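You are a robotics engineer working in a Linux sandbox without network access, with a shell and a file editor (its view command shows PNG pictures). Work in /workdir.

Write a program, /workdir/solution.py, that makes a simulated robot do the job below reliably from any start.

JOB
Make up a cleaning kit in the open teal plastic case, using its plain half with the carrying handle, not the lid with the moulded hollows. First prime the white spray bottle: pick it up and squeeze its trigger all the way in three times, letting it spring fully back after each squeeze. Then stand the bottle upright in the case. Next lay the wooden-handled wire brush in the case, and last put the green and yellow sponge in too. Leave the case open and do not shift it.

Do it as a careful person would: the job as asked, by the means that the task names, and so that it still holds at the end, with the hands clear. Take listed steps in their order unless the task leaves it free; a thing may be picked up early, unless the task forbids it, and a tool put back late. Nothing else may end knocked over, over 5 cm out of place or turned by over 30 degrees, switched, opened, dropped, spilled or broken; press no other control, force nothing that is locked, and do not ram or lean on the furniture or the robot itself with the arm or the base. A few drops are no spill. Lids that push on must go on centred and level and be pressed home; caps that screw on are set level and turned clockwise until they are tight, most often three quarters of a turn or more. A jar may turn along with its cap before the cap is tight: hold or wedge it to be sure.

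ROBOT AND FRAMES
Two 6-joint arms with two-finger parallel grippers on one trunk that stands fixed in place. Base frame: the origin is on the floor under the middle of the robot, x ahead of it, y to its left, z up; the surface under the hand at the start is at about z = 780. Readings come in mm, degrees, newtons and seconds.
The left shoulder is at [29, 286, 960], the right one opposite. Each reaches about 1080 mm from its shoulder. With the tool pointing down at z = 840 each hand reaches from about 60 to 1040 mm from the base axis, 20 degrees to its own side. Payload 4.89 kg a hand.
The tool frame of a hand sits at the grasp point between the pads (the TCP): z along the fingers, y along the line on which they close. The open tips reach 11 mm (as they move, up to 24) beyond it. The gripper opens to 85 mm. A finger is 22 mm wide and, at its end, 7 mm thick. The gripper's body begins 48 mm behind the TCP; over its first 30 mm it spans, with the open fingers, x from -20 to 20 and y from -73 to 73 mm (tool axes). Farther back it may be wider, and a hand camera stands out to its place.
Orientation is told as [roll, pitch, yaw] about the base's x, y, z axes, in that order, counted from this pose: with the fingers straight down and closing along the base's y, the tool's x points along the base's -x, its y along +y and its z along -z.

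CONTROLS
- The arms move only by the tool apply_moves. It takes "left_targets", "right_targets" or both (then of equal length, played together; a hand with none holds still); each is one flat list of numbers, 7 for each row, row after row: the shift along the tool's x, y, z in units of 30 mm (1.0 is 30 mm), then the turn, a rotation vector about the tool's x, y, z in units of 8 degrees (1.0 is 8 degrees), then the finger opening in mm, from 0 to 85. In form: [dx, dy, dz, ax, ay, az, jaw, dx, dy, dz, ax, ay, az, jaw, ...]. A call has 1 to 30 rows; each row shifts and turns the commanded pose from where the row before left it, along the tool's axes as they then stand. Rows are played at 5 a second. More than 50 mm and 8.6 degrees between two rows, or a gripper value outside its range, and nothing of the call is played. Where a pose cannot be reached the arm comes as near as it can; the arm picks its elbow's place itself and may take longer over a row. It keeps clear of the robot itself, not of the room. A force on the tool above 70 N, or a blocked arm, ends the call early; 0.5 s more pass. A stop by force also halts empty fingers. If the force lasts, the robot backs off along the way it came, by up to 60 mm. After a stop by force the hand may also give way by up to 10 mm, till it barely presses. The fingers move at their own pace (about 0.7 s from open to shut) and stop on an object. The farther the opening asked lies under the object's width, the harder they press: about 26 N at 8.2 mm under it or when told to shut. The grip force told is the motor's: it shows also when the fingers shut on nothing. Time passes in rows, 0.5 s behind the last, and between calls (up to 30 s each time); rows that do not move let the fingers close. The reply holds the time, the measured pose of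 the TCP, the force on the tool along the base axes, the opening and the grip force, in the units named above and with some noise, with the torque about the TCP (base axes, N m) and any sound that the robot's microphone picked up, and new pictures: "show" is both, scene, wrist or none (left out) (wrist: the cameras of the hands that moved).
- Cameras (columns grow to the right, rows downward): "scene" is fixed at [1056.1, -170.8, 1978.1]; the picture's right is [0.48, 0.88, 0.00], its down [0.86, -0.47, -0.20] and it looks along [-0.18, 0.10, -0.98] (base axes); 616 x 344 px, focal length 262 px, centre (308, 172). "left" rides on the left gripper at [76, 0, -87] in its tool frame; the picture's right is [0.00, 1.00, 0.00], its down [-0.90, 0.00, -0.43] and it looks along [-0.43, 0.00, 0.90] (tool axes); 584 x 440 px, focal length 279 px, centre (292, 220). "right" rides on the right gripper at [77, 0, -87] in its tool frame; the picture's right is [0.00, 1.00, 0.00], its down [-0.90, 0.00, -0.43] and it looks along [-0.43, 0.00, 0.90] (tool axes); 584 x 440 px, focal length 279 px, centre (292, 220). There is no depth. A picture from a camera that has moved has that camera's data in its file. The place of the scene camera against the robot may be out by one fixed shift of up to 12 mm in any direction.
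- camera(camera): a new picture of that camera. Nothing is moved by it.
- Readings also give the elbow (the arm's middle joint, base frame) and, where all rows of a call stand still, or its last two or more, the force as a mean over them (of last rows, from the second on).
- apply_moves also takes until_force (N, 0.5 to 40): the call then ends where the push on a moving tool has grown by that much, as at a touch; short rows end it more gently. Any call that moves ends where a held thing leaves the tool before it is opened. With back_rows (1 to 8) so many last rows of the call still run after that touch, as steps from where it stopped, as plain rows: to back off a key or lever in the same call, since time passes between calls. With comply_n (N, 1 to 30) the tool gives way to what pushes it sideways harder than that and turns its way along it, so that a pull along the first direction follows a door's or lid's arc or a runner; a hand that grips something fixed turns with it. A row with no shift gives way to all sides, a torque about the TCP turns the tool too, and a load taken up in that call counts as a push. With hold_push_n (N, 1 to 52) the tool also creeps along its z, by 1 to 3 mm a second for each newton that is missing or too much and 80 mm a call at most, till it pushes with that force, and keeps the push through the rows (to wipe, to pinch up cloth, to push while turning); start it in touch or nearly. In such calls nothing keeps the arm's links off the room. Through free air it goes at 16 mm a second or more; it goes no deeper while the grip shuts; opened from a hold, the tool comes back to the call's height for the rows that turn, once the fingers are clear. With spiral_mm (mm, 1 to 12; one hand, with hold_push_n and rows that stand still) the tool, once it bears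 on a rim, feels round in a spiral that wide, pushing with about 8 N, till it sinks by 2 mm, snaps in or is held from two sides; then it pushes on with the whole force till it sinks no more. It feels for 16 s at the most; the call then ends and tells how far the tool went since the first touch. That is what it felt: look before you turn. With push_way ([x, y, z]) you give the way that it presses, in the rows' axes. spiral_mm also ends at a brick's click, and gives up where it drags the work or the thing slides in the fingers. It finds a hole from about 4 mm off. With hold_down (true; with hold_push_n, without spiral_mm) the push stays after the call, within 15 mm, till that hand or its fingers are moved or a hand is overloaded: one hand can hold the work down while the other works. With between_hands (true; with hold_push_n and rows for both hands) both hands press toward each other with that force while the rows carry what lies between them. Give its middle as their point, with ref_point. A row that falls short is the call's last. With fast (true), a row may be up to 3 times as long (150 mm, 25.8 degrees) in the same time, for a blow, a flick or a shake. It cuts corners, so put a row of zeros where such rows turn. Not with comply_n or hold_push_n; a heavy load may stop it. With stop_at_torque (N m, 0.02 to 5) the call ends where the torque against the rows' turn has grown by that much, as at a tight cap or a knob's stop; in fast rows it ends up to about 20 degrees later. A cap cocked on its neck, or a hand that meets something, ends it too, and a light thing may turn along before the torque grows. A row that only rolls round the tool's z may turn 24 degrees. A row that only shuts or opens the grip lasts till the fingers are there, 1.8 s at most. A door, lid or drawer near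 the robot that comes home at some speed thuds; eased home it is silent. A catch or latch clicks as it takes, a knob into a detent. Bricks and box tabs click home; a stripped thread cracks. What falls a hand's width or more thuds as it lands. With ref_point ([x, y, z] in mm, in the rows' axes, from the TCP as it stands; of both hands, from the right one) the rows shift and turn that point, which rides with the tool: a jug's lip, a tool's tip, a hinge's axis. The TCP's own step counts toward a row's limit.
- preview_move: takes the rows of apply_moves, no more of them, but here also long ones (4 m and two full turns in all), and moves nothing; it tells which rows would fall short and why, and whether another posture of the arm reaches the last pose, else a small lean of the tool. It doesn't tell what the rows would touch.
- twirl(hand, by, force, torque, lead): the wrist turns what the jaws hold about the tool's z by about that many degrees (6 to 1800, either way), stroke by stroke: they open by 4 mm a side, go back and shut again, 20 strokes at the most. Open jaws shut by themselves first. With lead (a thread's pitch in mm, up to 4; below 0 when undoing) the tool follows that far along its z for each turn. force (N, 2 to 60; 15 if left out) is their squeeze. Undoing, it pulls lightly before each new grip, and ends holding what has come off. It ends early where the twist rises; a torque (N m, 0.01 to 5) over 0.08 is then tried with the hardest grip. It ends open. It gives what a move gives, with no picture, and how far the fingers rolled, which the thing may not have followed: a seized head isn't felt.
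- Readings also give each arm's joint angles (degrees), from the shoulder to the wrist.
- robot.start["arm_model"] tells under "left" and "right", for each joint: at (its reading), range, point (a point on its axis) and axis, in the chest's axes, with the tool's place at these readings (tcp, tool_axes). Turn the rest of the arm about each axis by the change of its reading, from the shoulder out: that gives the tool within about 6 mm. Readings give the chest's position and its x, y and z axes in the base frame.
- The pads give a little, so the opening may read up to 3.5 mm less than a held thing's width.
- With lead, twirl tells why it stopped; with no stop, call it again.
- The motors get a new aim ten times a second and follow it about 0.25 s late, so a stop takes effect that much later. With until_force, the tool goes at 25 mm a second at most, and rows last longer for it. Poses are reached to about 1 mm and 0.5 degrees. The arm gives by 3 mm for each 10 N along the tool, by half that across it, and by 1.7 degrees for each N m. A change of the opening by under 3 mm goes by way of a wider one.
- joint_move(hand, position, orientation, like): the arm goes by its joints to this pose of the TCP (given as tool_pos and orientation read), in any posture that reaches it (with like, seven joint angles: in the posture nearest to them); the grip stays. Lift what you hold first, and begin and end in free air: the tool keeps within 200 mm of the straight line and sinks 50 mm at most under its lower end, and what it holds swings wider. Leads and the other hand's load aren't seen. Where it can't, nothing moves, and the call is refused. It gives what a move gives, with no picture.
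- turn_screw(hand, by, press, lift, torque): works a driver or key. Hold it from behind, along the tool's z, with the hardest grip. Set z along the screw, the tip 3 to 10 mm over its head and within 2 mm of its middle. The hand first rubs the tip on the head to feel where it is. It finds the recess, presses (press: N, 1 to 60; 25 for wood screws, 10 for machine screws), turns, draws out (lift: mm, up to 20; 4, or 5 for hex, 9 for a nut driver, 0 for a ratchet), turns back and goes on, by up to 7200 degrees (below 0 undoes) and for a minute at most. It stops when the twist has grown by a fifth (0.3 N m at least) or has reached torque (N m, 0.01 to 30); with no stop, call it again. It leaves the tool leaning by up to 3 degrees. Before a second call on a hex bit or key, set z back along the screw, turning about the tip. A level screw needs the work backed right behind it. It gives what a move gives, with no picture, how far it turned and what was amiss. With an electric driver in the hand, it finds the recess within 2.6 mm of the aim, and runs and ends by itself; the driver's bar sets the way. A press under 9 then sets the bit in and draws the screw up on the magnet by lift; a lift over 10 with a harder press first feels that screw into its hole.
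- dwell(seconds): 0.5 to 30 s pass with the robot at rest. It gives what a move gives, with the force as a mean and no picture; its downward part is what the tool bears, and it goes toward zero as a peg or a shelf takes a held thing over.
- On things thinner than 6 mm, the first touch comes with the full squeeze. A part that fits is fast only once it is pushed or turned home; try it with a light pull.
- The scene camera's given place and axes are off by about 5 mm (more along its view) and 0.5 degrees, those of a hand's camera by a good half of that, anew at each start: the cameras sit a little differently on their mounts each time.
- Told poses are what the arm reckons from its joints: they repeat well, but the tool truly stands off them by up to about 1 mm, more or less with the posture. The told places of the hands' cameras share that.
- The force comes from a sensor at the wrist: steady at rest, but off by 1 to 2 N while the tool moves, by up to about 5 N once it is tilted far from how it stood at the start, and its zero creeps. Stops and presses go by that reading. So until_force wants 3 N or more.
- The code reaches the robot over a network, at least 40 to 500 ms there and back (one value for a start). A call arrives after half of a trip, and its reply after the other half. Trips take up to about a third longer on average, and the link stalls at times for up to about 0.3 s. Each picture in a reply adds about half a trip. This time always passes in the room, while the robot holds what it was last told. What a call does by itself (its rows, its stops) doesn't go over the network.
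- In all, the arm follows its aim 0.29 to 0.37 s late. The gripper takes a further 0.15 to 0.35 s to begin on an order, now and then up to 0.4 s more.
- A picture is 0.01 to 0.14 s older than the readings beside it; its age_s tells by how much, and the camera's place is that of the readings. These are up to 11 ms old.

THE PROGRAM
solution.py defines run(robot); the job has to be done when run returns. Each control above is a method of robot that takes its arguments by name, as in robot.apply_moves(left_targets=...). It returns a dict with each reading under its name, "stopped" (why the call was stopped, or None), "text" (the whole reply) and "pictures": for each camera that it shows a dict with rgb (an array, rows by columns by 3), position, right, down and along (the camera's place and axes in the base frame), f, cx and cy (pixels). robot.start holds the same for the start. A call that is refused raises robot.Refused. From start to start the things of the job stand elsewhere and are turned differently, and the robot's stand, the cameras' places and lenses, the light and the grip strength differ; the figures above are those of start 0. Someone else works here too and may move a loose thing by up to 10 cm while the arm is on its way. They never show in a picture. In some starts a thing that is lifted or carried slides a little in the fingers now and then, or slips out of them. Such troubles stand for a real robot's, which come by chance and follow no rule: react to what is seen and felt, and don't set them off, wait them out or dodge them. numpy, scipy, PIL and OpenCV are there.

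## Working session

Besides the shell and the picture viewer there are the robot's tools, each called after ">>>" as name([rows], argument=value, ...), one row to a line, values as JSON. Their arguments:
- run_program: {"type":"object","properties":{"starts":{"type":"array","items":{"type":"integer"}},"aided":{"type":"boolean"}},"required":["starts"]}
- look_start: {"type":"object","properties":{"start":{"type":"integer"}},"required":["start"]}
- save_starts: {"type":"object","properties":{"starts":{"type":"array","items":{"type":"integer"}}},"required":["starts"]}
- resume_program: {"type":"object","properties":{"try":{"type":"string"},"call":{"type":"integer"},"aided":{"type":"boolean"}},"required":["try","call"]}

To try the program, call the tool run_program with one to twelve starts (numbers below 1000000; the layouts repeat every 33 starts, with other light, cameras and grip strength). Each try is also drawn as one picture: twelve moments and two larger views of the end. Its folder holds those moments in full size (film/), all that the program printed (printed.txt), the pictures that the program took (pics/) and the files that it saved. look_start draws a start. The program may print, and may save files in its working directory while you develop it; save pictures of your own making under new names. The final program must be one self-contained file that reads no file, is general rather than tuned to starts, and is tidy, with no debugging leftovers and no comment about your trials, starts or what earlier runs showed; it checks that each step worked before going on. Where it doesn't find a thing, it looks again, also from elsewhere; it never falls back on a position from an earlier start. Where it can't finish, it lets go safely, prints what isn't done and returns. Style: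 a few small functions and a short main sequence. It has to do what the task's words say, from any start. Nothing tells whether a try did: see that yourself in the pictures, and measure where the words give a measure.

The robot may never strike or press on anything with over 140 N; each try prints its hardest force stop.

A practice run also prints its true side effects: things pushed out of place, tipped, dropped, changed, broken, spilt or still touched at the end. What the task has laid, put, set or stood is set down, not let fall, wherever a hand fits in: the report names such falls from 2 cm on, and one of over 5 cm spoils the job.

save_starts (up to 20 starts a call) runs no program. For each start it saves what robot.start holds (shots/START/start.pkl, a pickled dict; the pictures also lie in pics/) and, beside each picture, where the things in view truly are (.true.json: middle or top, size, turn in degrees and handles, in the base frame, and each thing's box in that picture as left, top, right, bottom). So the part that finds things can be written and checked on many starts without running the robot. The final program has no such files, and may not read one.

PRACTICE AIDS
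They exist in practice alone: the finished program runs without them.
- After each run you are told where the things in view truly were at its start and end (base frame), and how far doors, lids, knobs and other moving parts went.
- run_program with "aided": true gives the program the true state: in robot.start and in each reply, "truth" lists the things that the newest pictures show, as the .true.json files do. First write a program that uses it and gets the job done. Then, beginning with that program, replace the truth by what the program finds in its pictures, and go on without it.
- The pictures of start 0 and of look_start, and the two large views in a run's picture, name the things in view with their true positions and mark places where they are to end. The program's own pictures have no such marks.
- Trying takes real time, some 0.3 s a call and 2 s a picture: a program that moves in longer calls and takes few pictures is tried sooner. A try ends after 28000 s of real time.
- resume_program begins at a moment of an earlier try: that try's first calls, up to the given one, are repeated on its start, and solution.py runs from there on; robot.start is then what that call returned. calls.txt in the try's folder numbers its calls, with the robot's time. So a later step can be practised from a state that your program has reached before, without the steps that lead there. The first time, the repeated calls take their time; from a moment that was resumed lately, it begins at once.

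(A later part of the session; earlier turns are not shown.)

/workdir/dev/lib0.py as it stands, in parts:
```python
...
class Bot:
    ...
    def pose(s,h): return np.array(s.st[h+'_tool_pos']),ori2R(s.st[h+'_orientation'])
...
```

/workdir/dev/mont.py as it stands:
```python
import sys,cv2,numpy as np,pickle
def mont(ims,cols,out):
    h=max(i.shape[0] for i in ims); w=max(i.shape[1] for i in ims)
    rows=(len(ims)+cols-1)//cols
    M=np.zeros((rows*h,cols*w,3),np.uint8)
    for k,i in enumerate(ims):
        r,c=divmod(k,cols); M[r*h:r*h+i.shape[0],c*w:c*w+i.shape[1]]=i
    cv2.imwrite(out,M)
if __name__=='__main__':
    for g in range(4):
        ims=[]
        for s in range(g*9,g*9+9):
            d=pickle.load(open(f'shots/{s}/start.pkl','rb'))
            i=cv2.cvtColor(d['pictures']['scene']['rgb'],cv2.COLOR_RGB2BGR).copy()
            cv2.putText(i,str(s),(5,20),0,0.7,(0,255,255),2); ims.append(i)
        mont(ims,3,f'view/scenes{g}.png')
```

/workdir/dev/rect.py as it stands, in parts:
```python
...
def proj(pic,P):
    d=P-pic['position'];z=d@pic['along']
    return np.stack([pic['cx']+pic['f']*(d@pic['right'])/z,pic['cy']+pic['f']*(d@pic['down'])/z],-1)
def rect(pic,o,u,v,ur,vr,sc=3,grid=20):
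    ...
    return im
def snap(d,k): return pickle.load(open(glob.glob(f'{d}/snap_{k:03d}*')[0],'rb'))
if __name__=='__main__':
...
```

>>> run_program(starts=[0,1,2,3,4,5,6,7,8,9,10,11], aided=true)

```text
start 0: the program ran to its end; ended at 19 s after 15 calls; force stops 0; side effects: none; picture: runs/005_start0/film.png
truly, at the start (base frame, mm): spray bottle middle [738.0, -5.0, 915.0], turned -156.0 degrees; teal tool case top [969.0, -408.0, 788.0], turned -19.0 degrees; wire brush middle [705.0, 332.0, 800.0], turned 27.0 degrees; sponge middle [728.0, 134.0, 796.0]; tool case middle [959.0, -441.0, 816.0], turned -16.0 degrees; steel surface plate middle [417.0, 35.0, 786.0], turned -45.0 degrees; tester test key middle [849.0, 286.0, 852.0], slid to -0.0 (shut 0.0, open 2.0)
truly, at the end (base frame, mm): spray bottle middle [738.0, -5.0, 915.0], turned -156.0 degrees; spray bottle trigger middle [772.0, 10.0, 1005.0], turned to -0.0 degrees (shut 0.0, open 20.0); teal tool case top [969.0, -408.0, 788.0], turned -19.0 degrees; wire brush middle [705.0, 332.0, 800.0], turned 27.0 degrees; sponge middle [728.0, 134.0, 796.0]; tool case middle [959.0, -441.0, 816.0], turned -16.0 degrees; outer tool case latch middle [953.0, -4.0, 894.0], turned to 17.0 degrees (shut 0.0, open 100.0); steel surface plate middle [417.0, 35.0, 786.0], turned -45.0 degrees
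truly, parts that move: tester test key slides from 0 (shut) to 2 (open) mm: -0 at the start, -0 to -0 on the way, -0 at the end; spray bottle trigger turns from 0 (shut) to 20 (open) degrees: -0 at the start, -0 to -0 on the way, -0 at the end; outer tool case latch turns from 0 (shut) to 100 (open) degrees: 17 at the start, 17 to 17 on the way, 17 at the end
left t 1.7 err [-0.3  0.1  0.4] 0.2 F [0.1, 0.1, -0.1] T [-0.01, 0.01, -0.01] w 85.2 0.0 q [7.5, 0.6, 0.0, 69.8, 82.3, 90.3, 2.6]
right t 3.6 err [ 0.  -0.4 -0.4] 0.2 F [0.2, -0.3, -0.2] T [0.04, -0.01, 0.04] w 85.2 0.1 q [2.5, 6.8, 0.0, 63.2, 81.9, 89.7, -2.5]
right t 6.5 err [ 0.3  0.3 -0.1] 0.7 F [-1.4, 3.4, -2.9] T [0.13, -0.39, -0.35] w 85.2 0.0 q [-49.1, -42.6, 0.0, 126.6, 76.1, 24.7, -99.0]
left t 9.8 err [-0.6  1.7 -0.9] 0.5 F [0.2, -0.2, -0.7] T [0.04, 0.03, -0.01] w 24.5 0.1 q [29.2, 47.2, 0.0, 24.6, 71.7, 90.4, -16.0]
left grip 24 t 11.7 F [0.6, 0.0, -0.6] T [0.0, 0.08, -0.01] w 24.5 0.2 None
left t 15.0 err [ 0.3  0.4 -0.7] 0.2 F [0.5, -0.5, -0.3] T [0.05, 0.06, -0.01] w 24.5 0.0 q [29.1, 47.7, 0.0, 23.7, 71.2, 89.9, 74.3]
left grip 24 t 16.0 F [0.1, -0.4, -0.4] T [0.06, 0.02, -0.01] w 24.5 0.1 None
left t 17.6 err [-0.3 -0.7 -0.5] 0.1 F [0.1, 0.2, -0.7] T [-0.03, 0.02, -0.01] w 70.1 0.1 q [29.2, 47.7, 0.0, 23.6, 71.2, 89.9, 74.2]
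left grip 70 t 18.7 F [0.2, -0.2, -0.3] T [0.03, 0.04, -0.01] w 70.1 0.0 None

start 1: the program ran to its end; ended at 4 s after 5 calls; force stops 0; side effects: none; picture: runs/005_start1/film.png
truly, at the start (base frame, mm): spray bottle middle [567.0, -15.0, 915.0], turned 175.0 degrees; spray bottle trigger middle [604.0, -19.0, 1005.0], turned to -0.0 degrees (shut 0.0, open 20.0); teal tool case top [896.0, -334.0, 788.0], turned -36.0 degrees; wire brush middle [643.0, 400.0, 800.0], turned -131.0 degrees; sponge middle [693.0, 170.0, 796.0]; tool case middle [877.0, -363.0, 816.0], turned -33.0 degrees; steel surface plate middle [382.0, 71.0, 786.0], turned -45.0 degrees; tester test key middle [814.0, 322.0, 852.0], slid to -0.0 (shut 0.0, open 2.0)
truly, at the end (base frame, mm): spray bottle middle [567.0, -15.0, 915.0], turned 175.0 degrees; spray bottle trigger middle [604.0, -19.0, 1005.0], turned to -0.0 degrees (shut 0.0, open 20.0); teal tool case top [896.0, -334.0, 788.0], turned -36.0 degrees; wire brush middle [643.0, 400.0, 800.0], turned -131.0 degrees; sponge middle [693.0, 170.0, 796.0]; tool case middle [877.0, -363.0, 816.0], turned -33.0 degrees
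truly, parts that move: spray bottle trigger turns from 0 (shut) to 20 (open) degrees: -0 at the start, -0 to -0 on the way, -0 at the end; tester test key slides from 0 (shut) to 2 (open) mm: -0 at the start, -0 to -0 on the way, -0 at the end
left t 1.6 err [-0.5  0.2  0.6] 0.1 F [0.4, 0.8, -0.8] T [-0.14, -0.01, -0.05] w 85.1 0.1 q [7.6, 0.5, 0.0, 69.9, 82.5, 90.6, 2.5]
right t 3.4 err [ 0.3 -0.1  0.1] 0.3 F [0.1, -0.2, -0.5] T [0.03, -0.02, 0.02] w 85.1 0.1 q [2.4, 6.9, 0.0, 62.9, 81.6, 89.5, -2.6]

start 2: the program ran to its end; ended at 4 s after 5 calls; force stops 0; side effects: none; picture: runs/005_start2/film.png
truly, at the start (base frame, mm): spray bottle middle [982.0, 163.0, 915.0], turned -111.0 degrees; teal tool case top [937.0, -314.0, 788.0], turned -166.0 degrees; wire brush middle [651.0, 441.0, 800.0], turned 30.0 degrees; sponge middle [693.0, 170.0, 796.0]; tool case middle [927.0, -281.0, 816.0], turned -163.0 degrees; steel surface plate middle [382.0, 71.0, 786.0], turned -45.0 degrees; tester test key middle [814.0, 322.0, 852.0], slid to -0.0 (shut 0.0, open 2.0); tester run key middle [880.0, 255.0, 852.0], slid to -0.0 (shut 0.0, open 2.0)
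truly, at the end (base frame, mm): spray bottle middle [982.0, 163.0, 915.0], turned -111.0 degrees; spray bottle trigger middle [995.0, 197.0, 1005.0], turned to -0.0 degrees (shut 0.0, open 20.0); teal tool case top [937.0, -314.0, 788.0], turned -166.0 degrees; wire brush middle [651.0, 441.0, 800.0], turned 30.0 degrees; sponge middle [693.0, 170.0, 796.0]; tool case middle [927.0, -281.0, 816.0], turned -163.0 degrees
truly, parts that move: tester test key slides from 0 (shut) to 2 (open) mm: -0 at the start, -0 to -0 on the way, -0 at the end; tester run key slides from 0 (shut) to 2 (open) mm: -0 at the start, -0 to -0 on the way, -0 at the end; spray bottle trigger turns from 0 (shut) to 20 (open) degrees: -0 at the start, -0 to -0 on the way, -0 at the end
left t 1.8 err [-0.1 -0.2 -0.5] 0.2 F [0.7, 0.4, -0.4] T [-0.05, 0.08, -0.02] w 85.1 0.1 q [7.7, 0.7, 0.0, 69.8, 82.3, 90.6, 2.6]
right t 3.5 err [0.2 0.  0.2] 0.1 F [-0.6, 0.6, 0.3] T [-0.11, -0.09, -0.04] w 85.1 0.0 q [2.4, 6.8, 0.0, 63.1, 81.8, 89.4, -2.6]

start 3: the program ran to its end; ended at 4 s after 5 calls; force stops 0; side effects: none; picture: runs/005_start3/film.png
truly, at the start (base frame, mm): spray bottle middle [851.0, -14.0, 915.0], turned -137.0 degrees; spray bottle trigger middle [878.0, 11.0, 1005.0], turned to -0.0 degrees (shut 0.0, open 20.0); teal tool case top [904.0, -344.0, 788.0], turned 65.0 degrees; wire brush middle [707.0, -11.0, 800.0], turned 136.0 degrees; sponge middle [764.0, 99.0, 796.0]; tool case middle [936.0, -358.0, 816.0], turned 68.0 degrees; outer tool case latch middle [501.0, -318.0, 894.0], turned to 17.0 degrees (shut 0.0, open 100.0); inner tool case latch middle [598.0, -81.0, 894.0], turned to 17.0 degrees (shut 0.0, open 100.0); steel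 surface plate middle [453.0, 0.0, 786.0], turned -45.0 degrees; tool case lid middle [687.0, -255.0, 816.0], turned to 175.0 degrees (shut 0.0, open 175.0)
truly, at the end (base frame, mm): spray bottle middle [851.0, -14.0, 915.0], turned -137.0 degrees; spray bottle trigger middle [878.0, 11.0, 1005.0], turned to -0.0 degrees (shut 0.0, open 20.0); teal tool case top [904.0, -344.0, 788.0], turned 65.0 degrees; wire brush middle [707.0, -11.0, 800.0], turned 136.0 degrees; sponge middle [764.0, 99.0, 796.0]; tool case middle [936.0, -358.0, 816.0], turned 68.0 degrees; outer tool case latch middle [501.0, -318.0, 894.0], turned to 17.0 degrees (shut 0.0, open 100.0); inner tool case latch middle [598.0, -81.0, 894.0], turned to 17.0 degrees (shut 0.0, open 100.0)
truly, parts that move: spray bottle trigger turns from 0 (shut) to 20 (open) degrees: -0 at the start, -0 to -0 on the way, -0 at the end; outer tool case latch turns from 0 (shut) to 100 (open) degrees: 17 at the start, 17 to 17 on the way, 17 at the end; inner tool case latch turns from 0 (shut) to 100 (open) degrees: 17 at the start, 17 to 17 on the way, 17 at the end; tool case lid turns from 0 (shut) to 175 (open) degrees: 175 at the start, 175 to 175 on the way, 175 at the end
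left t 1.6 err [ 0.1  0.  -0.2] 0.3 F [-0.5, 0.3, -0.1] T [-0.06, -0.1, 0.01] w 85.2 0.0 q [7.5, 0.7, 0.0, 69.7, 82.3, 90.3, 2.3]
right t 3.3 err [-0.3  0.9  0. ] 0.1 F [0.8, 0.2, 0.0] T [0.01, 0.13, 0.02] w 85.2 0.1 q [2.5, 6.8, 0.0, 63.1, 81.8, 89.5, -2.5]

start 4: the program ran to its end; ended at 6 s after 5 calls; force stops 0; side effects: none; picture: runs/005_start4/film.png
truly, at the start (base frame, mm): spray bottle middle [687.0, -52.0, 915.0], turned -72.0 degrees; spray bottle trigger middle [676.0, -17.0, 1005.0], turned to -0.0 degrees (shut 0.0, open 20.0); teal tool case top [1075.0, -369.0, 788.0], turned 42.0 degrees; wire brush middle [675.0, 350.0, 800.0], turned -129.0 degrees; sponge middle [799.0, 134.0, 796.0]; tool case middle [1099.0, -393.0, 816.0], turned 46.0 degrees; outer tool case latch middle [712.0, -193.0, 894.0], turned to 17.0 degrees (shut 0.0, open 100.0); steel surface plate middle [488.0, 35.0, 786.0], turned -45.0 degrees; tool case lid middle [907.0, -204.0, 816.0], turned to 175.0 degrees (shut 0.0, open 175.0); inner tool case latch middle [891.0, -10.0, 894.0], turned to 17.0 degrees (shut 0.0, open 100.0)
truly, at the end (base frame, mm): spray bottle middle [687.0, -52.0, 915.0], turned -72.0 degrees; spray bottle trigger middle [676.0, -17.0, 1005.0], turned to -0.0 degrees (shut 0.0, open 20.0); teal tool case top [1075.0, -369.0, 788.0], turned 42.0 degrees; wire brush middle [675.0, 350.0, 800.0], turned -129.0 degrees; sponge middle [799.0, 134.0, 796.0]; tool case middle [1099.0, -393.0, 816.0], turned 46.0 degrees; outer tool case latch middle [712.0, -193.0, 894.0], turned to 17.0 degrees (shut 0.0, open 100.0)
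truly, parts that move: spray bottle trigger turns from 0 (shut) to 20 (open) degrees: -0 at the start, -0 to -0 on the way, -0 at the end; outer tool case latch turns from 0 (shut) to 100 (open) degrees: 17 at the start, 17 to 17 on the way, 17 at the end; tool case lid turns from 0 (shut) to 175 (open) degrees: 175 at the start, 175 to 175 on the way, 175 at the end; inner tool case latch turns from 0 (shut) to 100 (open) degrees: 17 at the start, 17 to 17 on the way, 17 at the end
left t 1.7 err [ 0.1  0.4 -0.4] 0.2 F [-0.1, -0.2, 0.1] T [0.05, -0.03, 0.03] w 85.3 0.0 q [7.6, 0.6, 0.0, 69.9, 82.4, 90.5, 2.6]
right t 3.7 err [-0.7 -0.3 -0.5] 0.3 F [0.4, 0.1, -0.3] T [-0.02, 0.04, 0.0] w 85.3 0.1 q [2.5, 6.7, 0.0, 63.5, 82.1, 89.7, -2.3]

start 5: the program ran to its end; ended at 6 s after 5 calls; force stops 0; side effects: none; picture: runs/005_start5/film.png
truly, at the start (base frame, mm): spray bottle middle [769.0, -12.0, 915.0], turned 54.0 degrees; spray bottle trigger middle [747.0, -41.0, 1005.0], turned to -0.0 degrees (shut 0.0, open 20.0); teal tool case top [945.0, -270.0, 788.0], turned -88.0 degrees; wire brush middle [554.0, 94.0, 800.0], turned -46.0 degrees; sponge middle [728.0, 135.0, 796.0]; tool case middle [911.0, -273.0, 816.0], turned -85.0 degrees; tester test key middle [849.0, 287.0, 852.0], slid to -0.0 (shut 0.0, open 2.0); steel surface plate middle [417.0, 36.0, 786.0], turned -45.0 degrees; tester run key middle [916.0, 220.0, 852.0], slid to -0.0 (shut 0.0, open 2.0)
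truly, at the end (base frame, mm): spray bottle middle [769.0, -12.0, 915.0], turned 54.0 degrees; spray bottle trigger middle [747.0, -41.0, 1005.0], turned to -0.0 degrees (shut 0.0, open 20.0); teal tool case top [945.0, -270.0, 788.0], turned -88.0 degrees; wire brush middle [554.0, 94.0, 800.0], turned -46.0 degrees; sponge middle [728.0, 135.0, 796.0]; tool case middle [911.0, -273.0, 816.0], turned -85.0 degrees
truly, parts that move: spray bottle trigger turns from 0 (shut) to 20 (open) degrees: -0 at the start, -0 to -0 on the way, -0 at the end; tester test key slides from 0 (shut) to 2 (open) mm: -0 at the start, -0 to -0 on the way, -0 at the end; tester run key slides from 0 (shut) to 2 (open) mm: -0 at the start, -0 to -0 on the way, -0 at the end
left t 2.1 err [ 0.1 -0.2 -0.1] 0.2 F [0.0, 0.6, 0.7] T [-0.08, 0.02, -0.03] w 85.2 0.0 q [7.7, 0.7, 0.0, 69.7, 82.3, 90.6, 2.5]
right t 4.2 err [-0.1 -0.4 -0.1] 0.4 F [-1.7, 0.4, -0.3] T [-0.07, -0.25, -0.04] w 85.2 0.1 q [2.4, 6.8, 0.0, 63.1, 81.6, 89.5, -2.3]

start 6: the program ran to its end; ended at 3 s after 5 calls; force stops 0; side effects: none; picture: runs/005_start6/film.png
truly, at the start (base frame, mm): spray bottle middle [694.0, -104.0, 915.0], turned 52.0 degrees; spray bottle trigger middle [671.0, -133.0, 1005.0], turned to -0.0 degrees (shut 0.0, open 20.0); teal tool case top [892.0, -324.0, 788.0], turned -68.0 degrees; wire brush middle [788.0, 394.0, 801.0], turned -146.0 degrees; sponge middle [764.0, 99.0, 796.0]; tool case middle [861.0, -339.0, 816.0], turned -64.0 degrees; tester test key middle [884.0, 251.0, 852.0], slid to -0.0 (shut 0.0, open 2.0); steel surface plate middle [453.0, 0.0, 786.0], turned -45.0 degrees
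truly, at the end (base frame, mm): spray bottle middle [694.0, -104.0, 915.0], turned 52.0 degrees; spray bottle trigger middle [671.0, -133.0, 1005.0], turned to -0.0 degrees (shut 0.0, open 20.0); teal tool case top [892.0, -324.0, 788.0], turned -68.0 degrees; wire brush middle [788.0, 394.0, 801.0], turned -146.0 degrees; sponge middle [764.0, 99.0, 796.0]; tool case middle [861.0, -339.0, 816.0], turned -64.0 degrees
truly, parts that move: spray bottle trigger turns from 0 (shut) to 20 (open) degrees: -0 at the start, -0 to -0 on the way, -0 at the end; tester test key slides from 0 (shut) to 2 (open) mm: -0 at the start, -0 to -0 on the way, -0 at the end
left t 1.5 err [0.1 0.3 0.2] 0.1 F [-0.3, -0.5, 0.2] T [0.05, -0.05, 0.01] w 85.0 0.0 q [7.5, 0.7, 0.0, 69.7, 82.3, 90.4, 2.4]
right t 3.1 err [ 0.   0.  -0.1] 0.2 F [0.1, -0.3, 0.7] T [0.02, 0.05, 0.0] w 85.0 0.1 q [2.5, 6.7, 0.0, 63.3, 82.0, 89.6, -2.5]

start 7: the program ran to its end; ended at 4 s after 5 calls; force stops 0; side effects: none; picture: runs/005_start7/film.png
truly, at the start (base frame, mm): spray bottle middle [874.0, 59.0, 915.0], turned 54.0 degrees; teal tool case top [930.0, -344.0, 788.0], turned -95.0 degrees; wire brush middle [496.0, 146.0, 800.0], turned -47.0 degrees; sponge middle [728.0, 135.0, 796.0]; tool case middle [895.0, -342.0, 816.0], turned -92.0 degrees; steel surface plate middle [417.0, 36.0, 786.0], turned -45.0 degrees; tester test key middle [849.0, 287.0, 852.0], slid to -0.0 (shut 0.0, open 2.0)
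truly, at the end (base frame, mm): spray bottle middle [874.0, 59.0, 915.0], turned 54.0 degrees; spray bottle trigger middle [853.0, 29.0, 1005.0], turned to -0.0 degrees (shut 0.0, open 20.0); teal tool case top [930.0, -344.0, 788.0], turned -95.0 degrees; wire brush middle [496.0, 146.0, 800.0], turned -47.0 degrees; sponge middle [728.0, 135.0, 796.0]; tool case middle [895.0, -342.0, 816.0], turned -92.0 degrees
truly, parts that move: tester test key slides from 0 (shut) to 2 (open) mm: -0 at the start, -0 to -0 on the way, -0 at the end; spray bottle trigger turns from 0 (shut) to 20 (open) degrees: -0 at the start, -0 to -0 on the way, -0 at the end
left t 1.8 err [-0.2  0.1 -0.2] 0.2 F [0.7, 0.4, -0.6] T [-0.06, 0.1, -0.03] w 85.2 0.0 q [7.5, 0.5, 0.0, 69.9, 82.5, 90.3, 2.3]
right t 3.5 err [ 0.4 -0.8  0. ] 0.3 F [0.2, 0.5, -0.4] T [-0.06, -0.02, -0.02] w 85.2 0.0 q [2.4, 6.9, 0.0, 63.0, 81.6, 89.5, -2.8]

start 8: the program ran to its end; ended at 4 s after 5 calls; force stops 0; side effects: none; picture: runs/005_start8/film.png
truly, at the start (base frame, mm): spray bottle middle [1074.0, 92.0, 915.0], turned 164.0 degrees; teal tool case top [992.0, -401.0, 788.0], turned -152.0 degrees; wire brush middle [564.0, 150.0, 800.0], turned 168.0 degrees; sponge middle [764.0, 99.0, 796.0]; tool case middle [974.0, -371.0, 816.0], turned -149.0 degrees; tester test key middle [885.0, 251.0, 852.0], slid to -0.0 (shut 0.0, open 2.0); steel surface plate middle [453.0, 0.0, 786.0], turned -45.0 degrees; tester run key middle [951.0, 185.0, 852.0], slid to -0.0 (shut 0.0, open 2.0)
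truly, at the end (base frame, mm): spray bottle middle [1074.0, 92.0, 915.0], turned 164.0 degrees; teal tool case top [992.0, -401.0, 788.0], turned -152.0 degrees; wire brush middle [564.0, 150.0, 800.0], turned 168.0 degrees; sponge middle [764.0, 99.0, 796.0]; tool case middle [974.0, -371.0, 816.0], turned -149.0 degrees
truly, parts that move: tester test key slides from 0 (shut) to 2 (open) mm: -0 at the start, -0 to -0 on the way, -0 at the end; tester run key slides from 0 (shut) to 2 (open) mm: -0 at the start, -0 to -0 on the way, -0 at the end
left t 2.0 err [ 0.1  0.  -0.4] 0.2 F [-0.5, 0.0, -0.2] T [0.02, -0.05, -0.05] w 85.2 0.0 q [7.7, 0.7, 0.0, 69.8, 82.3, 90.6, 2.6]
right t 3.6 err [ 0.  -0.5  0. ] 0.2 F [-0.6, 0.2, -0.9] T [-0.03, -0.12, -0.02] w 85.2 0.0 q [2.4, 6.8, 0.0, 63.1, 81.8, 89.4, -2.5]

start 9: the program ran to its end; ended at 4 s after 5 calls; force stops 0; side effects: none; picture: runs/005_start9/film.png
truly, at the start (base frame, mm): spray bottle middle [1039.0, 175.0, 915.0], turned 107.0 degrees; teal tool case top [920.0, -367.0, 788.0], turned 146.0 degrees; wire brush middle [607.0, 354.0, 800.0], turned -128.0 degrees; sponge middle [764.0, 170.0, 796.0]; tool case middle [938.0, -337.0, 816.0], turned 149.0 degrees; steel surface plate middle [453.0, 71.0, 786.0], turned -45.0 degrees
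truly, at the end (base frame, mm): spray bottle middle [1039.0, 175.0, 915.0], turned 107.0 degrees; spray bottle trigger middle [1050.0, 140.0, 1005.0], turned to -0.0 degrees (shut 0.0, open 20.0); teal tool case top [920.0, -367.0, 788.0], turned 146.0 degrees; wire brush middle [607.0, 354.0, 800.0], turned -128.0 degrees; sponge middle [764.0, 170.0, 796.0]; tool case middle [938.0, -337.0, 816.0], turned 149.0 degrees
truly, parts that move: spray bottle trigger turns from 0 (shut) to 20 (open) degrees: -0 at the start, -0 to -0 on the way, -0 at the end
left t 1.6 err [-0.2 -0.5  0.6] 0.3 F [0.7, 0.0, 0.4] T [-0.02, 0.12, 0.01] w 85.1 0.0 q [7.9, 0.8, 0.0, 69.5, 82.2, 90.9, 2.7]
right t 3.3 err [ 0.5 -0.6 -0.2] 0.3 F [-0.1, 0.0, 0.8] T [0.0, 0.03, 0.0] w 85.1 0.1 q [2.4, 6.9, 0.0, 63.0, 81.7, 89.5, -2.7]

start 10: the program ran to its end; ended at 4 s after 5 calls; force stops 0; side effects: none; picture: runs/005_start10/film.png
truly, at the start (base frame, mm): spray bottle middle [604.0, -14.0, 915.0], turned 135.0 degrees; spray bottle trigger middle [630.0, -40.0, 1005.0], turned to -0.0 degrees (shut 0.0, open 20.0); teal tool case top [954.0, -406.0, 788.0], turned -9.0 degrees; wire brush middle [581.0, 219.0, 800.0], turned 73.0 degrees; sponge middle [728.0, 135.0, 796.0]; tool case middle [951.0, -440.0, 816.0], turned -5.0 degrees; steel surface plate middle [417.0, 36.0, 786.0], turned -45.0 degrees; tester test key middle [849.0, 287.0, 852.0], slid to -0.0 (shut 0.0, open 2.0); outer tool case latch middle [862.0, -12.0, 894.0], turned to 17.0 degrees (shut 0.0, open 100.0)
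truly, at the end (base frame, mm): spray bottle middle [604.0, -14.0, 915.0], turned 135.0 degrees; spray bottle trigger middle [630.0, -40.0, 1005.0], turned to -0.0 degrees (shut 0.0, open 20.0); teal tool case top [954.0, -406.0, 788.0], turned -9.0 degrees; wire brush middle [581.0, 219.0, 800.0], turned 73.0 degrees; sponge middle [728.0, 135.0, 796.0]; tool case middle [951.0, -440.0, 816.0], turned -5.0 degrees
truly, parts that move: spray bottle trigger turns from 0 (shut) to 20 (open) degrees: -0 at the start, -0 to -0 on the way, -0 at the end; tester test key slides from 0 (shut) to 2 (open) mm: -0 at the start, -0 to -0 on the way, -0 at the end; outer tool case latch turns from 0 (shut) to 100 (open) degrees: 17 at the start, 17 to 17 on the way, 17 at the end
left t 1.7 err [0.  0.4 0.4] 0.1 F [0.2, -0.6, -0.5] T [0.05, -0.02, 0.01] w 85.2 0.1 q [7.6, 0.7, 0.0, 69.7, 82.2, 90.6, 2.6]
right t 3.6 err [-0.5  0.3  0.3] 0.1 F [-0.5, -0.5, -0.2] T [0.1, -0.08, 0.01] w 85.2 0.0 q [2.5, 6.8, 0.0, 63.2, 81.8, 89.5, -2.6]

start 11: the program ran to its end; ended at 4 s after 5 calls; force stops 0; side effects: none; picture: runs/005_start11/film.png
truly, at the start (base frame, mm): spray bottle middle [781.0, -85.0, 915.0], turned 136.0 degrees; spray bottle trigger middle [807.0, -111.0, 1005.0], turned to -0.0 degrees (shut 0.0, open 20.0); teal tool case top [927.0, -329.0, 788.0], turned 128.0 degrees; wire brush middle [648.0, 300.0, 800.0], turned -96.0 degrees; sponge middle [728.0, 135.0, 796.0]; tool case middle [953.0, -307.0, 816.0], turned 131.0 degrees; inner tool case latch middle [553.0, -483.0, 894.0], turned to 17.0 degrees (shut 0.0, open 100.0); tool case lid middle [748.0, -483.0, 816.0], turned to 175.0 degrees (shut 0.0, open 175.0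); steel surface plate middle [417.0, 36.0, 786.0], turned -45.0 degrees; outer tool case latch middle [721.0, -677.0, 894.0], turned to 17.0 degrees (shut 0.0, open 100.0); tester test key middle [849.0, 287.0, 852.0], slid to -0.0 (shut 0.0, open 2.0)
truly, at the end (base frame, mm): spray bottle middle [781.0, -85.0, 915.0], turned 136.0 degrees; spray bottle trigger middle [807.0, -111.0, 1005.0], turned to -0.0 degrees (shut 0.0, open 20.0); teal tool case top [927.0, -329.0, 788.0], turned 128.0 degrees; wire brush middle [648.0, 300.0, 800.0], turned -96.0 degrees; sponge middle [728.0, 135.0, 796.0]; tool case middle [953.0, -307.0, 816.0], turned 131.0 degrees
truly, parts that move: spray bottle trigger turns from 0 (shut) to 20 (open) degrees: -0 at the start, -0 to -0 on the way, -0 at the end; inner tool case latch turns from 0 (shut) to 100 (open) degrees: 17 at the start, 17 to 17 on the way, 17 at the end; tool case lid turns from 0 (shut) to 175 (open) degrees: 175 at the start, 175 to 175 on the way, 175 at the end; outer tool case latch turns from 0 (shut) to 100 (open) degrees: 17 at the start, 17 to 17 on the way, 17 at the end; tester test key slides from 0 (shut) to 2 (open) mm: -0 at the start, -0 to -0 on the way, -0 at the end
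left t 1.7 err [-0.1 -0.3 -0.4] 0.2 F [0.1, -0.4, -0.5] T [0.05, 0.0, 0.01] w 85.3 0.1 q [7.7, 0.6, 0.0, 69.9, 82.4, 90.5, 2.7]
right t 3.6 err [ 0.2 -0.3 -0.6] 0.4 F [0.5, -0.5, 0.4] T [0.06, 0.07, 0.02] w 85.3 0.1 q [2.5, 7.0, 0.0, 63.0, 81.5, 89.6, -2.5]
```

```bash
ls /workdir/runs
```

```text
003_start0
004_start0
005_start0
005_start1
005_start10
005_start11
005_start2
005_start3
005_start4
005_start5
005_start6
005_start7
005_start8
005_start9
```

```bash
cd /workdir; cat > dev/v1.py <<'E'
from rect import *
ims=[]
for s in (0,3,4,6,8,9):
    for k in(1,2):
        i=cv2.cvtColor(snap(f'runs/005_start{s}',k)['pic']['rgb'],cv2.COLOR_RGB2BGR)[::-1,::-1].copy();ims.append(i)
mont(ims[:9],3,'view/a.png')
d='runs/005_start0';a=[]
for k,ax in((4,0),(5,1),(6,1)):
    p,R=pickle.load(open(f'{d}/pose_{k}.pkl','rb'))
    a.append(rect(snap(d,k)['pic'],p,R[:,ax],-R[:,2],(-120,120),(-40,260),2.5))
mont(a,3,'view/b.png')
E
python3 dev/v1.py
```

```text
(no output)
```

View /workdir/view/a.png

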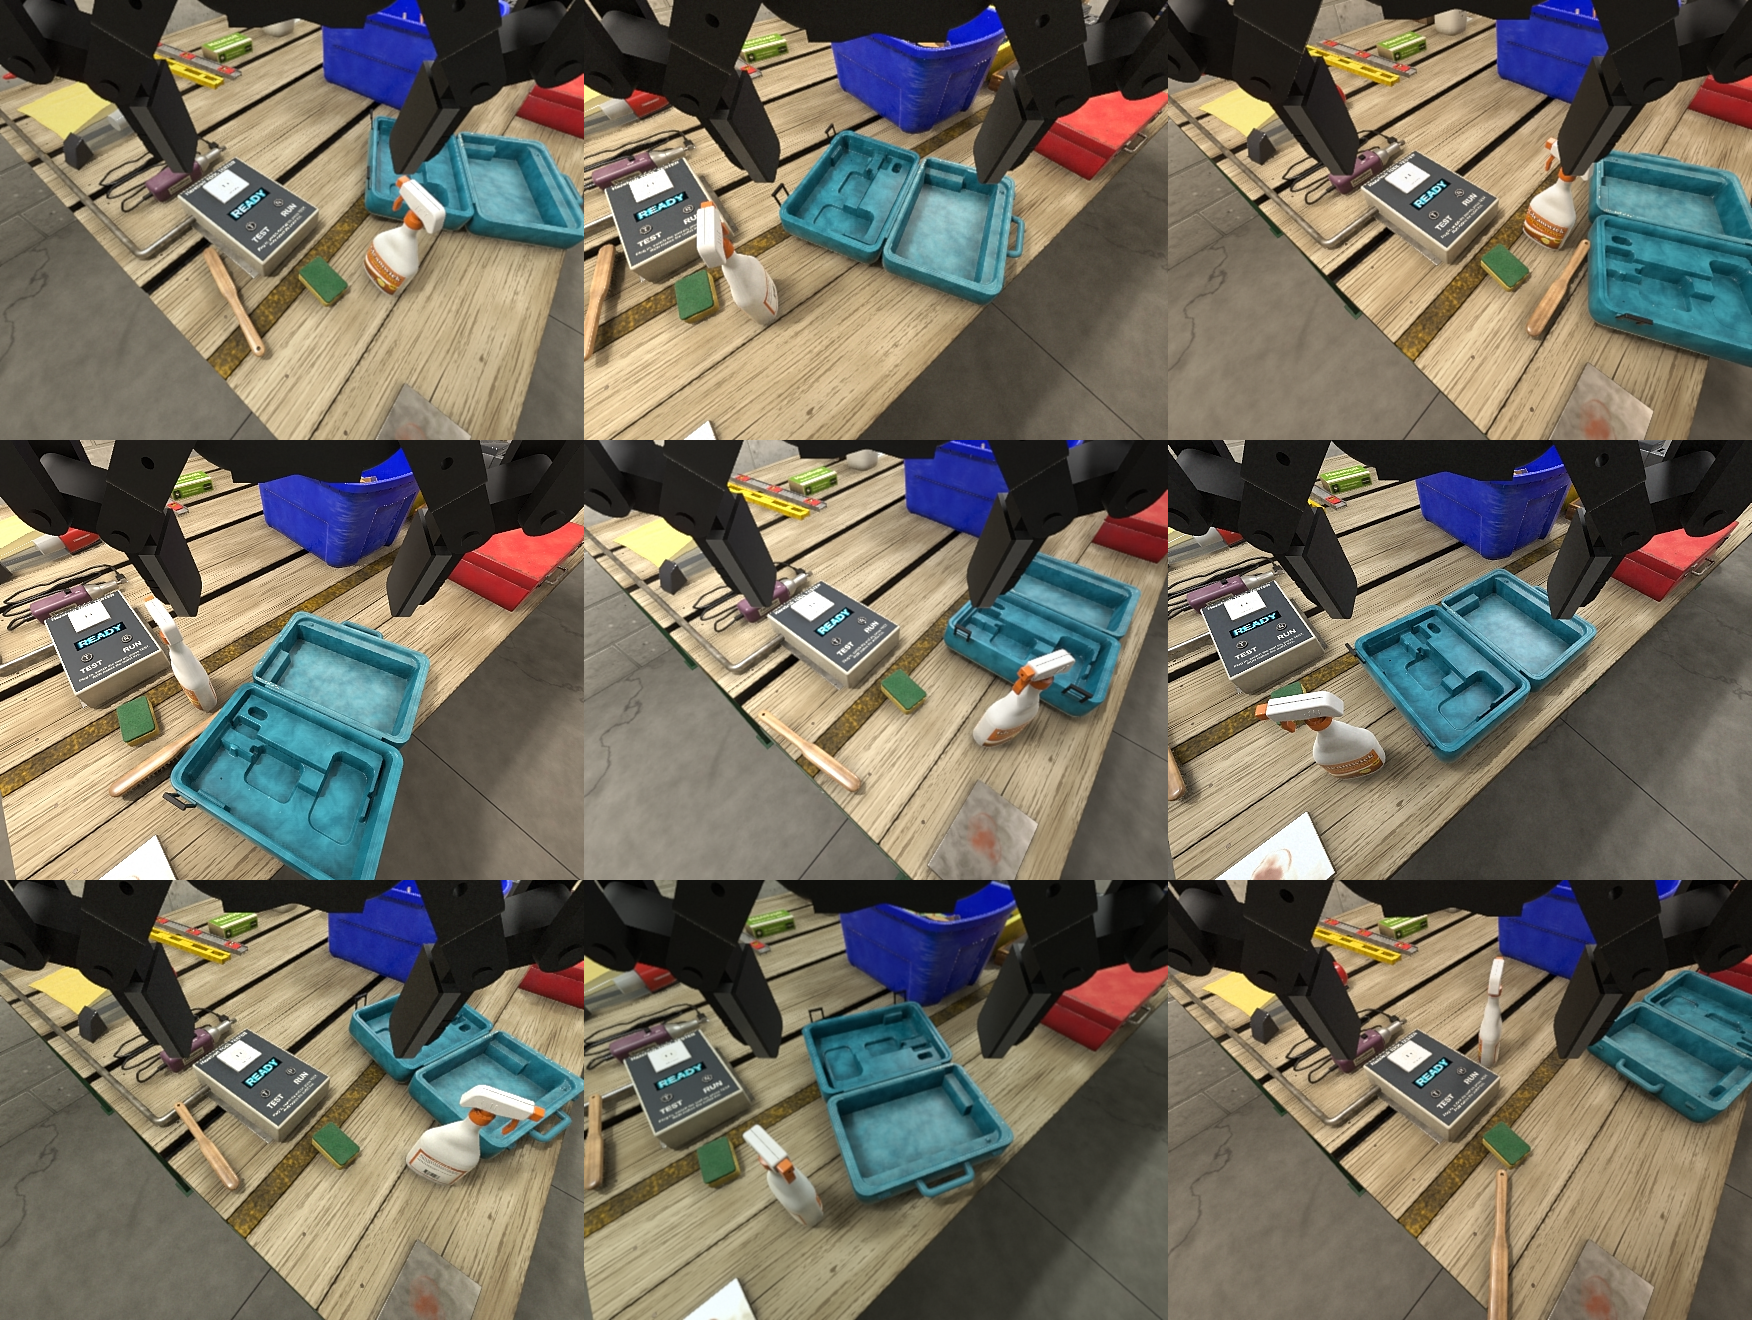

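View /workdir/view/b.png

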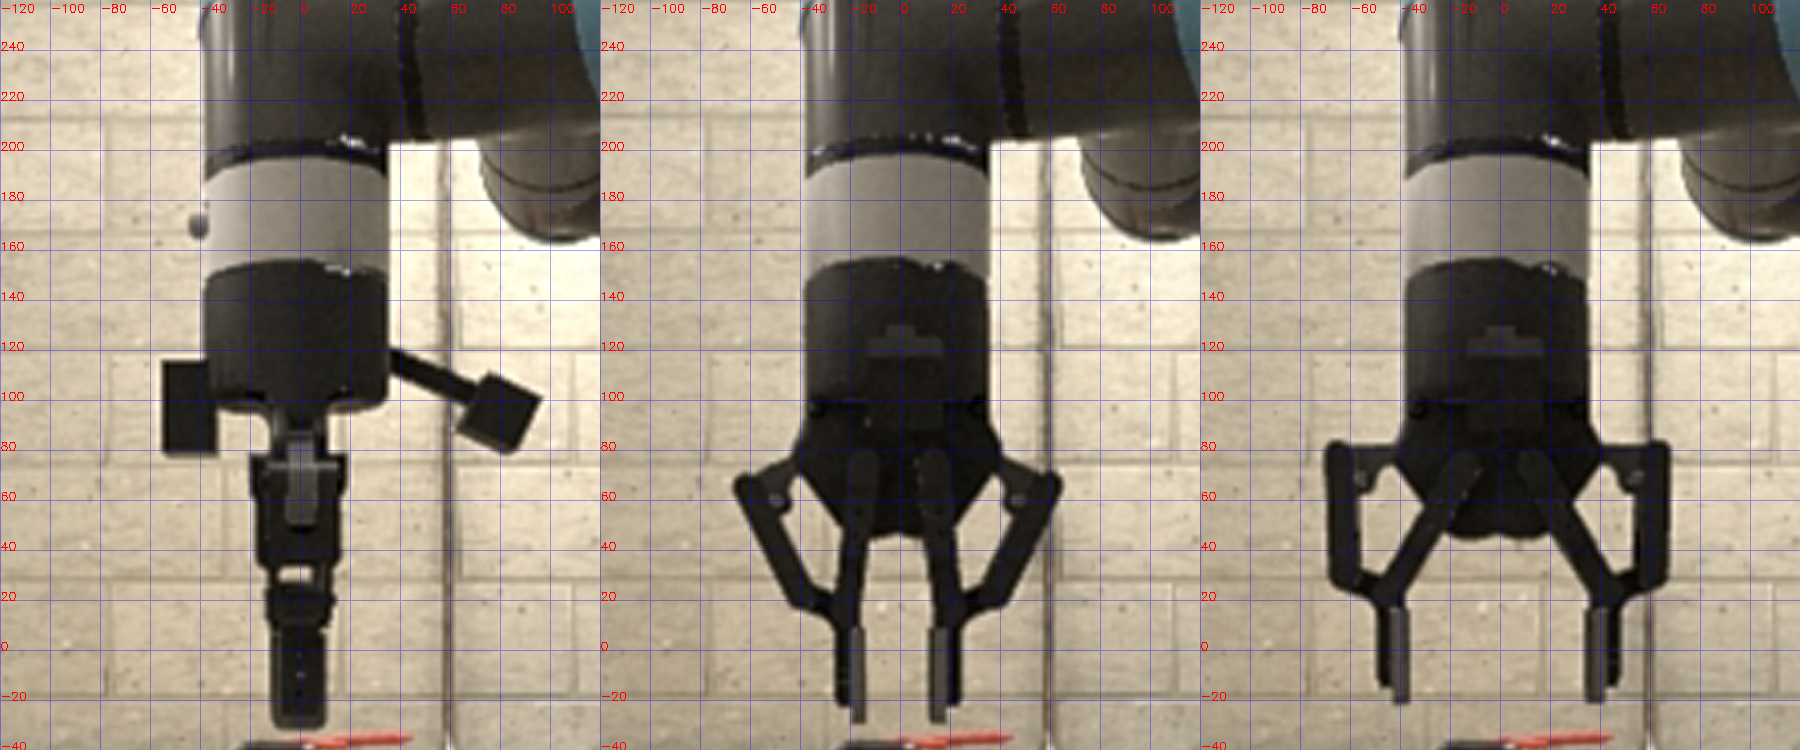

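```bash
cd /workdir; cat > dev/models.py <<'E'
import numpy as np, cv2, pickle, glob, json
def unit(az): return np.array([np.cos(np.radians(az)),np.sin(np.radians(az)),0])
def block(x0,x1,y0,y1,z0,z1,r=0):
    a=np.radians(np.arange(4)[:,None]*90+[0,30,60,90])
    x=np.array([x1-r,x0+r,x0+r,x1-r])[:,None]+r*np.cos(a);y=np.array([y1-r,y1-r,y0+r,y0+r])[:,None]+r*np.sin(a)
    return np.array([(u,v,z) for u,v in zip(x.ravel(),y.ravel()) for z in(z0,z1)])
def rings(*rs):
    a=np.radians(np.arange(0,360,22.5))
    return np.concatenate([np.c_[rx*np.cos(a),ry*np.sin(a),0*a+z] for z,rx,ry in rs])
def slab(outline,h): return np.array([(x,y,z) for x,z in outline for y in(-h,h)],float)
M={
'bottle':[('label',rings((0,52,28),(88,53,29))),('white',rings((88,53,29),(105,51,27),(150,26,19))),('white',rings((150,26,19),(178,14,14))),('white',rings((178,13.5,13.5),(205,13.5,13.5))),
 ('orange',rings((205,16.5,16.5),(225,16.5,16.5))),('orange',rings((225,11,11),(238,11,11))),('orange',slab([(32,246),(41,246),(47,219),(38,219),(38,199),(44,199)],6)),
 ('white',slab([(-42,228),(-35,261),(-25,267),(45,270),(45,248),(5,237),(-36,225)],12)),('orange',block(45,58,-8,8,250,266))],
'brush':[('bristle',block(8,126,-10,10,0,20)),('beech',block(-3,133,-14,14,25,35,12)),('beech',block(-133,0,-10,10,28,36,9))],
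'sponge':[('yellow',block(-45,45,-30,30,0,22,6)),('green',block(-45,45,-30,30,22,32,6))],
'case':[('teal',block(-178,178,-122,122,8,70,25)),('teal',block(-178,178,132,376,12,80,25)),('teal',block(-58,58,-168,-122,45,60,15))],
'tester':[('slate',block(-140,140,-95,95,70,72))]}
def proj(pic,P):
    d=P-pic['position'];z=d@pic['along']
    return np.stack([pic['cx']+pic['f']*(d@pic['right'])/z,pic['cy']+pic['f']*(d@pic['down'])/z],-1)
def place(P,pose):
    u=unit(pose[3]);return P@np.array([u,[-u[1],u[0],0],[0,0,1]])+pose[:3]
def tposes(things):
    T={t['name']:t for t in things};o={}
    if 'spray bottle' in T:
        t=T['spray bottle'];a=t['yaw']+180;o['bottle']=np.r_[np.array(t['centre'])-2*unit(a)-[0,0,135],a]
    if 'wire brush' in T:
        t=T['wire brush'];o['brush']=np.r_[np.array(t['centre'])-[0,0,20],t['yaw']]
    if 'sponge' in T:
        t=T['sponge'];c=np.array(t['corners']);e=c[0]-c[1]+c[3]-c[2];f=c[1]-c[2]+c[0]-c[3]
        if np.hypot(*f[:2])>np.hypot(*e[:2]):e=f
        o['sponge']=np.r_[np.array(t['centre'])-[0,0,16],np.degrees(np.arctan2(e[1],e[0]))]
    if 'tool case' in T:
        t=T['tool case'];o['case']=np.r_[np.array(t['centre'])+24*unit(t['yaw']+90)-[0,0,36],t['yaw']]
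    if 'tester test key' in T:
        o['tester']=np.r_[np.array(T['tester test key']['centre'])*[1,1,0]+[0,0,780]+65*unit(45)+47*unit(-45),45]
    return o
def start_truth(s):
    o={}
    for c in('left','right','scene'): o.update(tposes(json.load(open(f'/workdir/shots/{s%33}/pics/000_{c}.true.json'))['things']))
    return o
def snap(d,k): return pickle.load(open(glob.glob(f'{d}/snap_{k:03d}*')[0],'rb'))
def labels(pic,poses,M=M):
    L=np.zeros(pic['rgb'].shape[:2],np.uint8);names=['none'];parts=[]
    for n,p in poses.items():
        for c,P in M[n]:
            W=place(P,p)
            if ((W-pic['position'])@pic['along']).min()>20: parts.append((-np.linalg.norm(W.mean(0)-pic['position'])-(1000 if n in('case','tester') else 0),c,W))
    for _,c,W in sorted(parts,key=lambda x:x[0]):
        if c not in names:names.append(c)
        cv2.fillConvexPoly(L,cv2.convexHull(np.round((proj(pic,W)-.5)*16).astype(np.int32)),names.index(c),shift=4)
    return L,names
E
cat > dev/v2.py <<'E'
from models import *
from mont import mont
import collections
S=collections.defaultdict(list);ims=[]
for s in range(12):
    T=start_truth(s)
    for k in(1,2,3):
        pic=snap(f'runs/005_start{s}',k)['pic'];L,names=labels(pic,T)
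        im=cv2.GaussianBlur(pic['rgb'],(0,0),.8).astype(float)+3
        rg=np.log(im[...,0]/im[...,1]);gb=np.log(im[...,1]/im[...,2]);v=im.max(2)
        wood=(L==0)&(v>110)&(rg>.03)&(rg<.25)&(gb>.15)&(gb<.5)
        w=[np.median(a[wood]) for a in(rg,gb,v)];S['WOOD'].append(w)
        S['wood'].append(np.c_[rg[wood]-w[0],gb[wood]-w[1],v[wood]/w[2]][::40])
        for i,n in enumerate(names):
            m=(cv2.erode((L==i).astype(np.uint8),np.ones((3,3)))>0)&(v>45)
            if i and m.sum()>5:S[n].append(np.c_[rg[m]-w[0],gb[m]-w[1],v[m]/w[2]][::max(1,m.sum()//200)])
        if s in(0,3) :
            e=cv2.Canny(L*20,5,10)>0;i=pic['rgb'][...,::-1].copy();i[e]=(0,0,255);ims.append(i)
for n,v in S.items():
    a=np.vstack(v);print(n,*[np.percentile(a[:,j],[2,10,50,90,98]).round(2) for j in range(3)])
mont(ims,3,'view/a.png')
E
python3 dev/v2.py
```

```text
WOOD [0.06 0.09 0.12 0.15 0.17] [0.21 0.21 0.24 0.28 0.29] [146.3 157.  172.  199.5 211.1]
wood [-0.05 -0.03  0.    0.02  0.04] [-0.1  -0.07  0.    0.04  0.07] [0.63 0.75 1.   1.18 1.34]
teal [-1.58 -1.31 -0.73 -0.44 -0.05] [-0.4  -0.38 -0.32 -0.26 -0.07] [0.31 0.43 0.75 0.99 1.1 ]
slate [-0.66 -0.18 -0.14 -0.1  -0.07] [-0.31 -0.28 -0.24 -0.19 -0.14] [0.42 0.48 0.57 1.3  1.53]
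label [-0.09 -0.06  0.    0.3   0.41] [-0.19 -0.13 -0.05  0.4   0.79] [0.46 0.61 0.83 1.1  1.28]
beech [-0.11 -0.01  0.09  0.13  0.16] [-0.19 -0.06  0.06  0.14  0.2 ] [0.45 0.73 1.16 1.35 1.53]
yellow [-0.15 -0.04  0.07  0.12  0.15] [0.21 0.32 0.48 0.67 0.81] [0.47 0.51 0.64 0.94 1.03]
green [-0.65 -0.62 -0.54 -0.33  0.  ] [0.08 0.13 0.19 0.25 0.36] [0.52 0.58 0.63 0.72 0.78]
white [-0.19 -0.13 -0.08 -0.02  0.16] [-0.26 -0.22 -0.16 -0.08  0.04] [0.34 0.74 1.12 1.46 1.53]
orange [-0.27 -0.01  0.42  0.59  0.62] [-0.24 -0.1   0.37  0.84  1.02] [0.32 0.59 0.84 1.27 1.43]
bristle [-0.01  0.    0.03  0.11  0.15] [-0.02 -0.01  0.05  0.16  0.24] [0.24 0.28 0.38 0.76 0.84]
```

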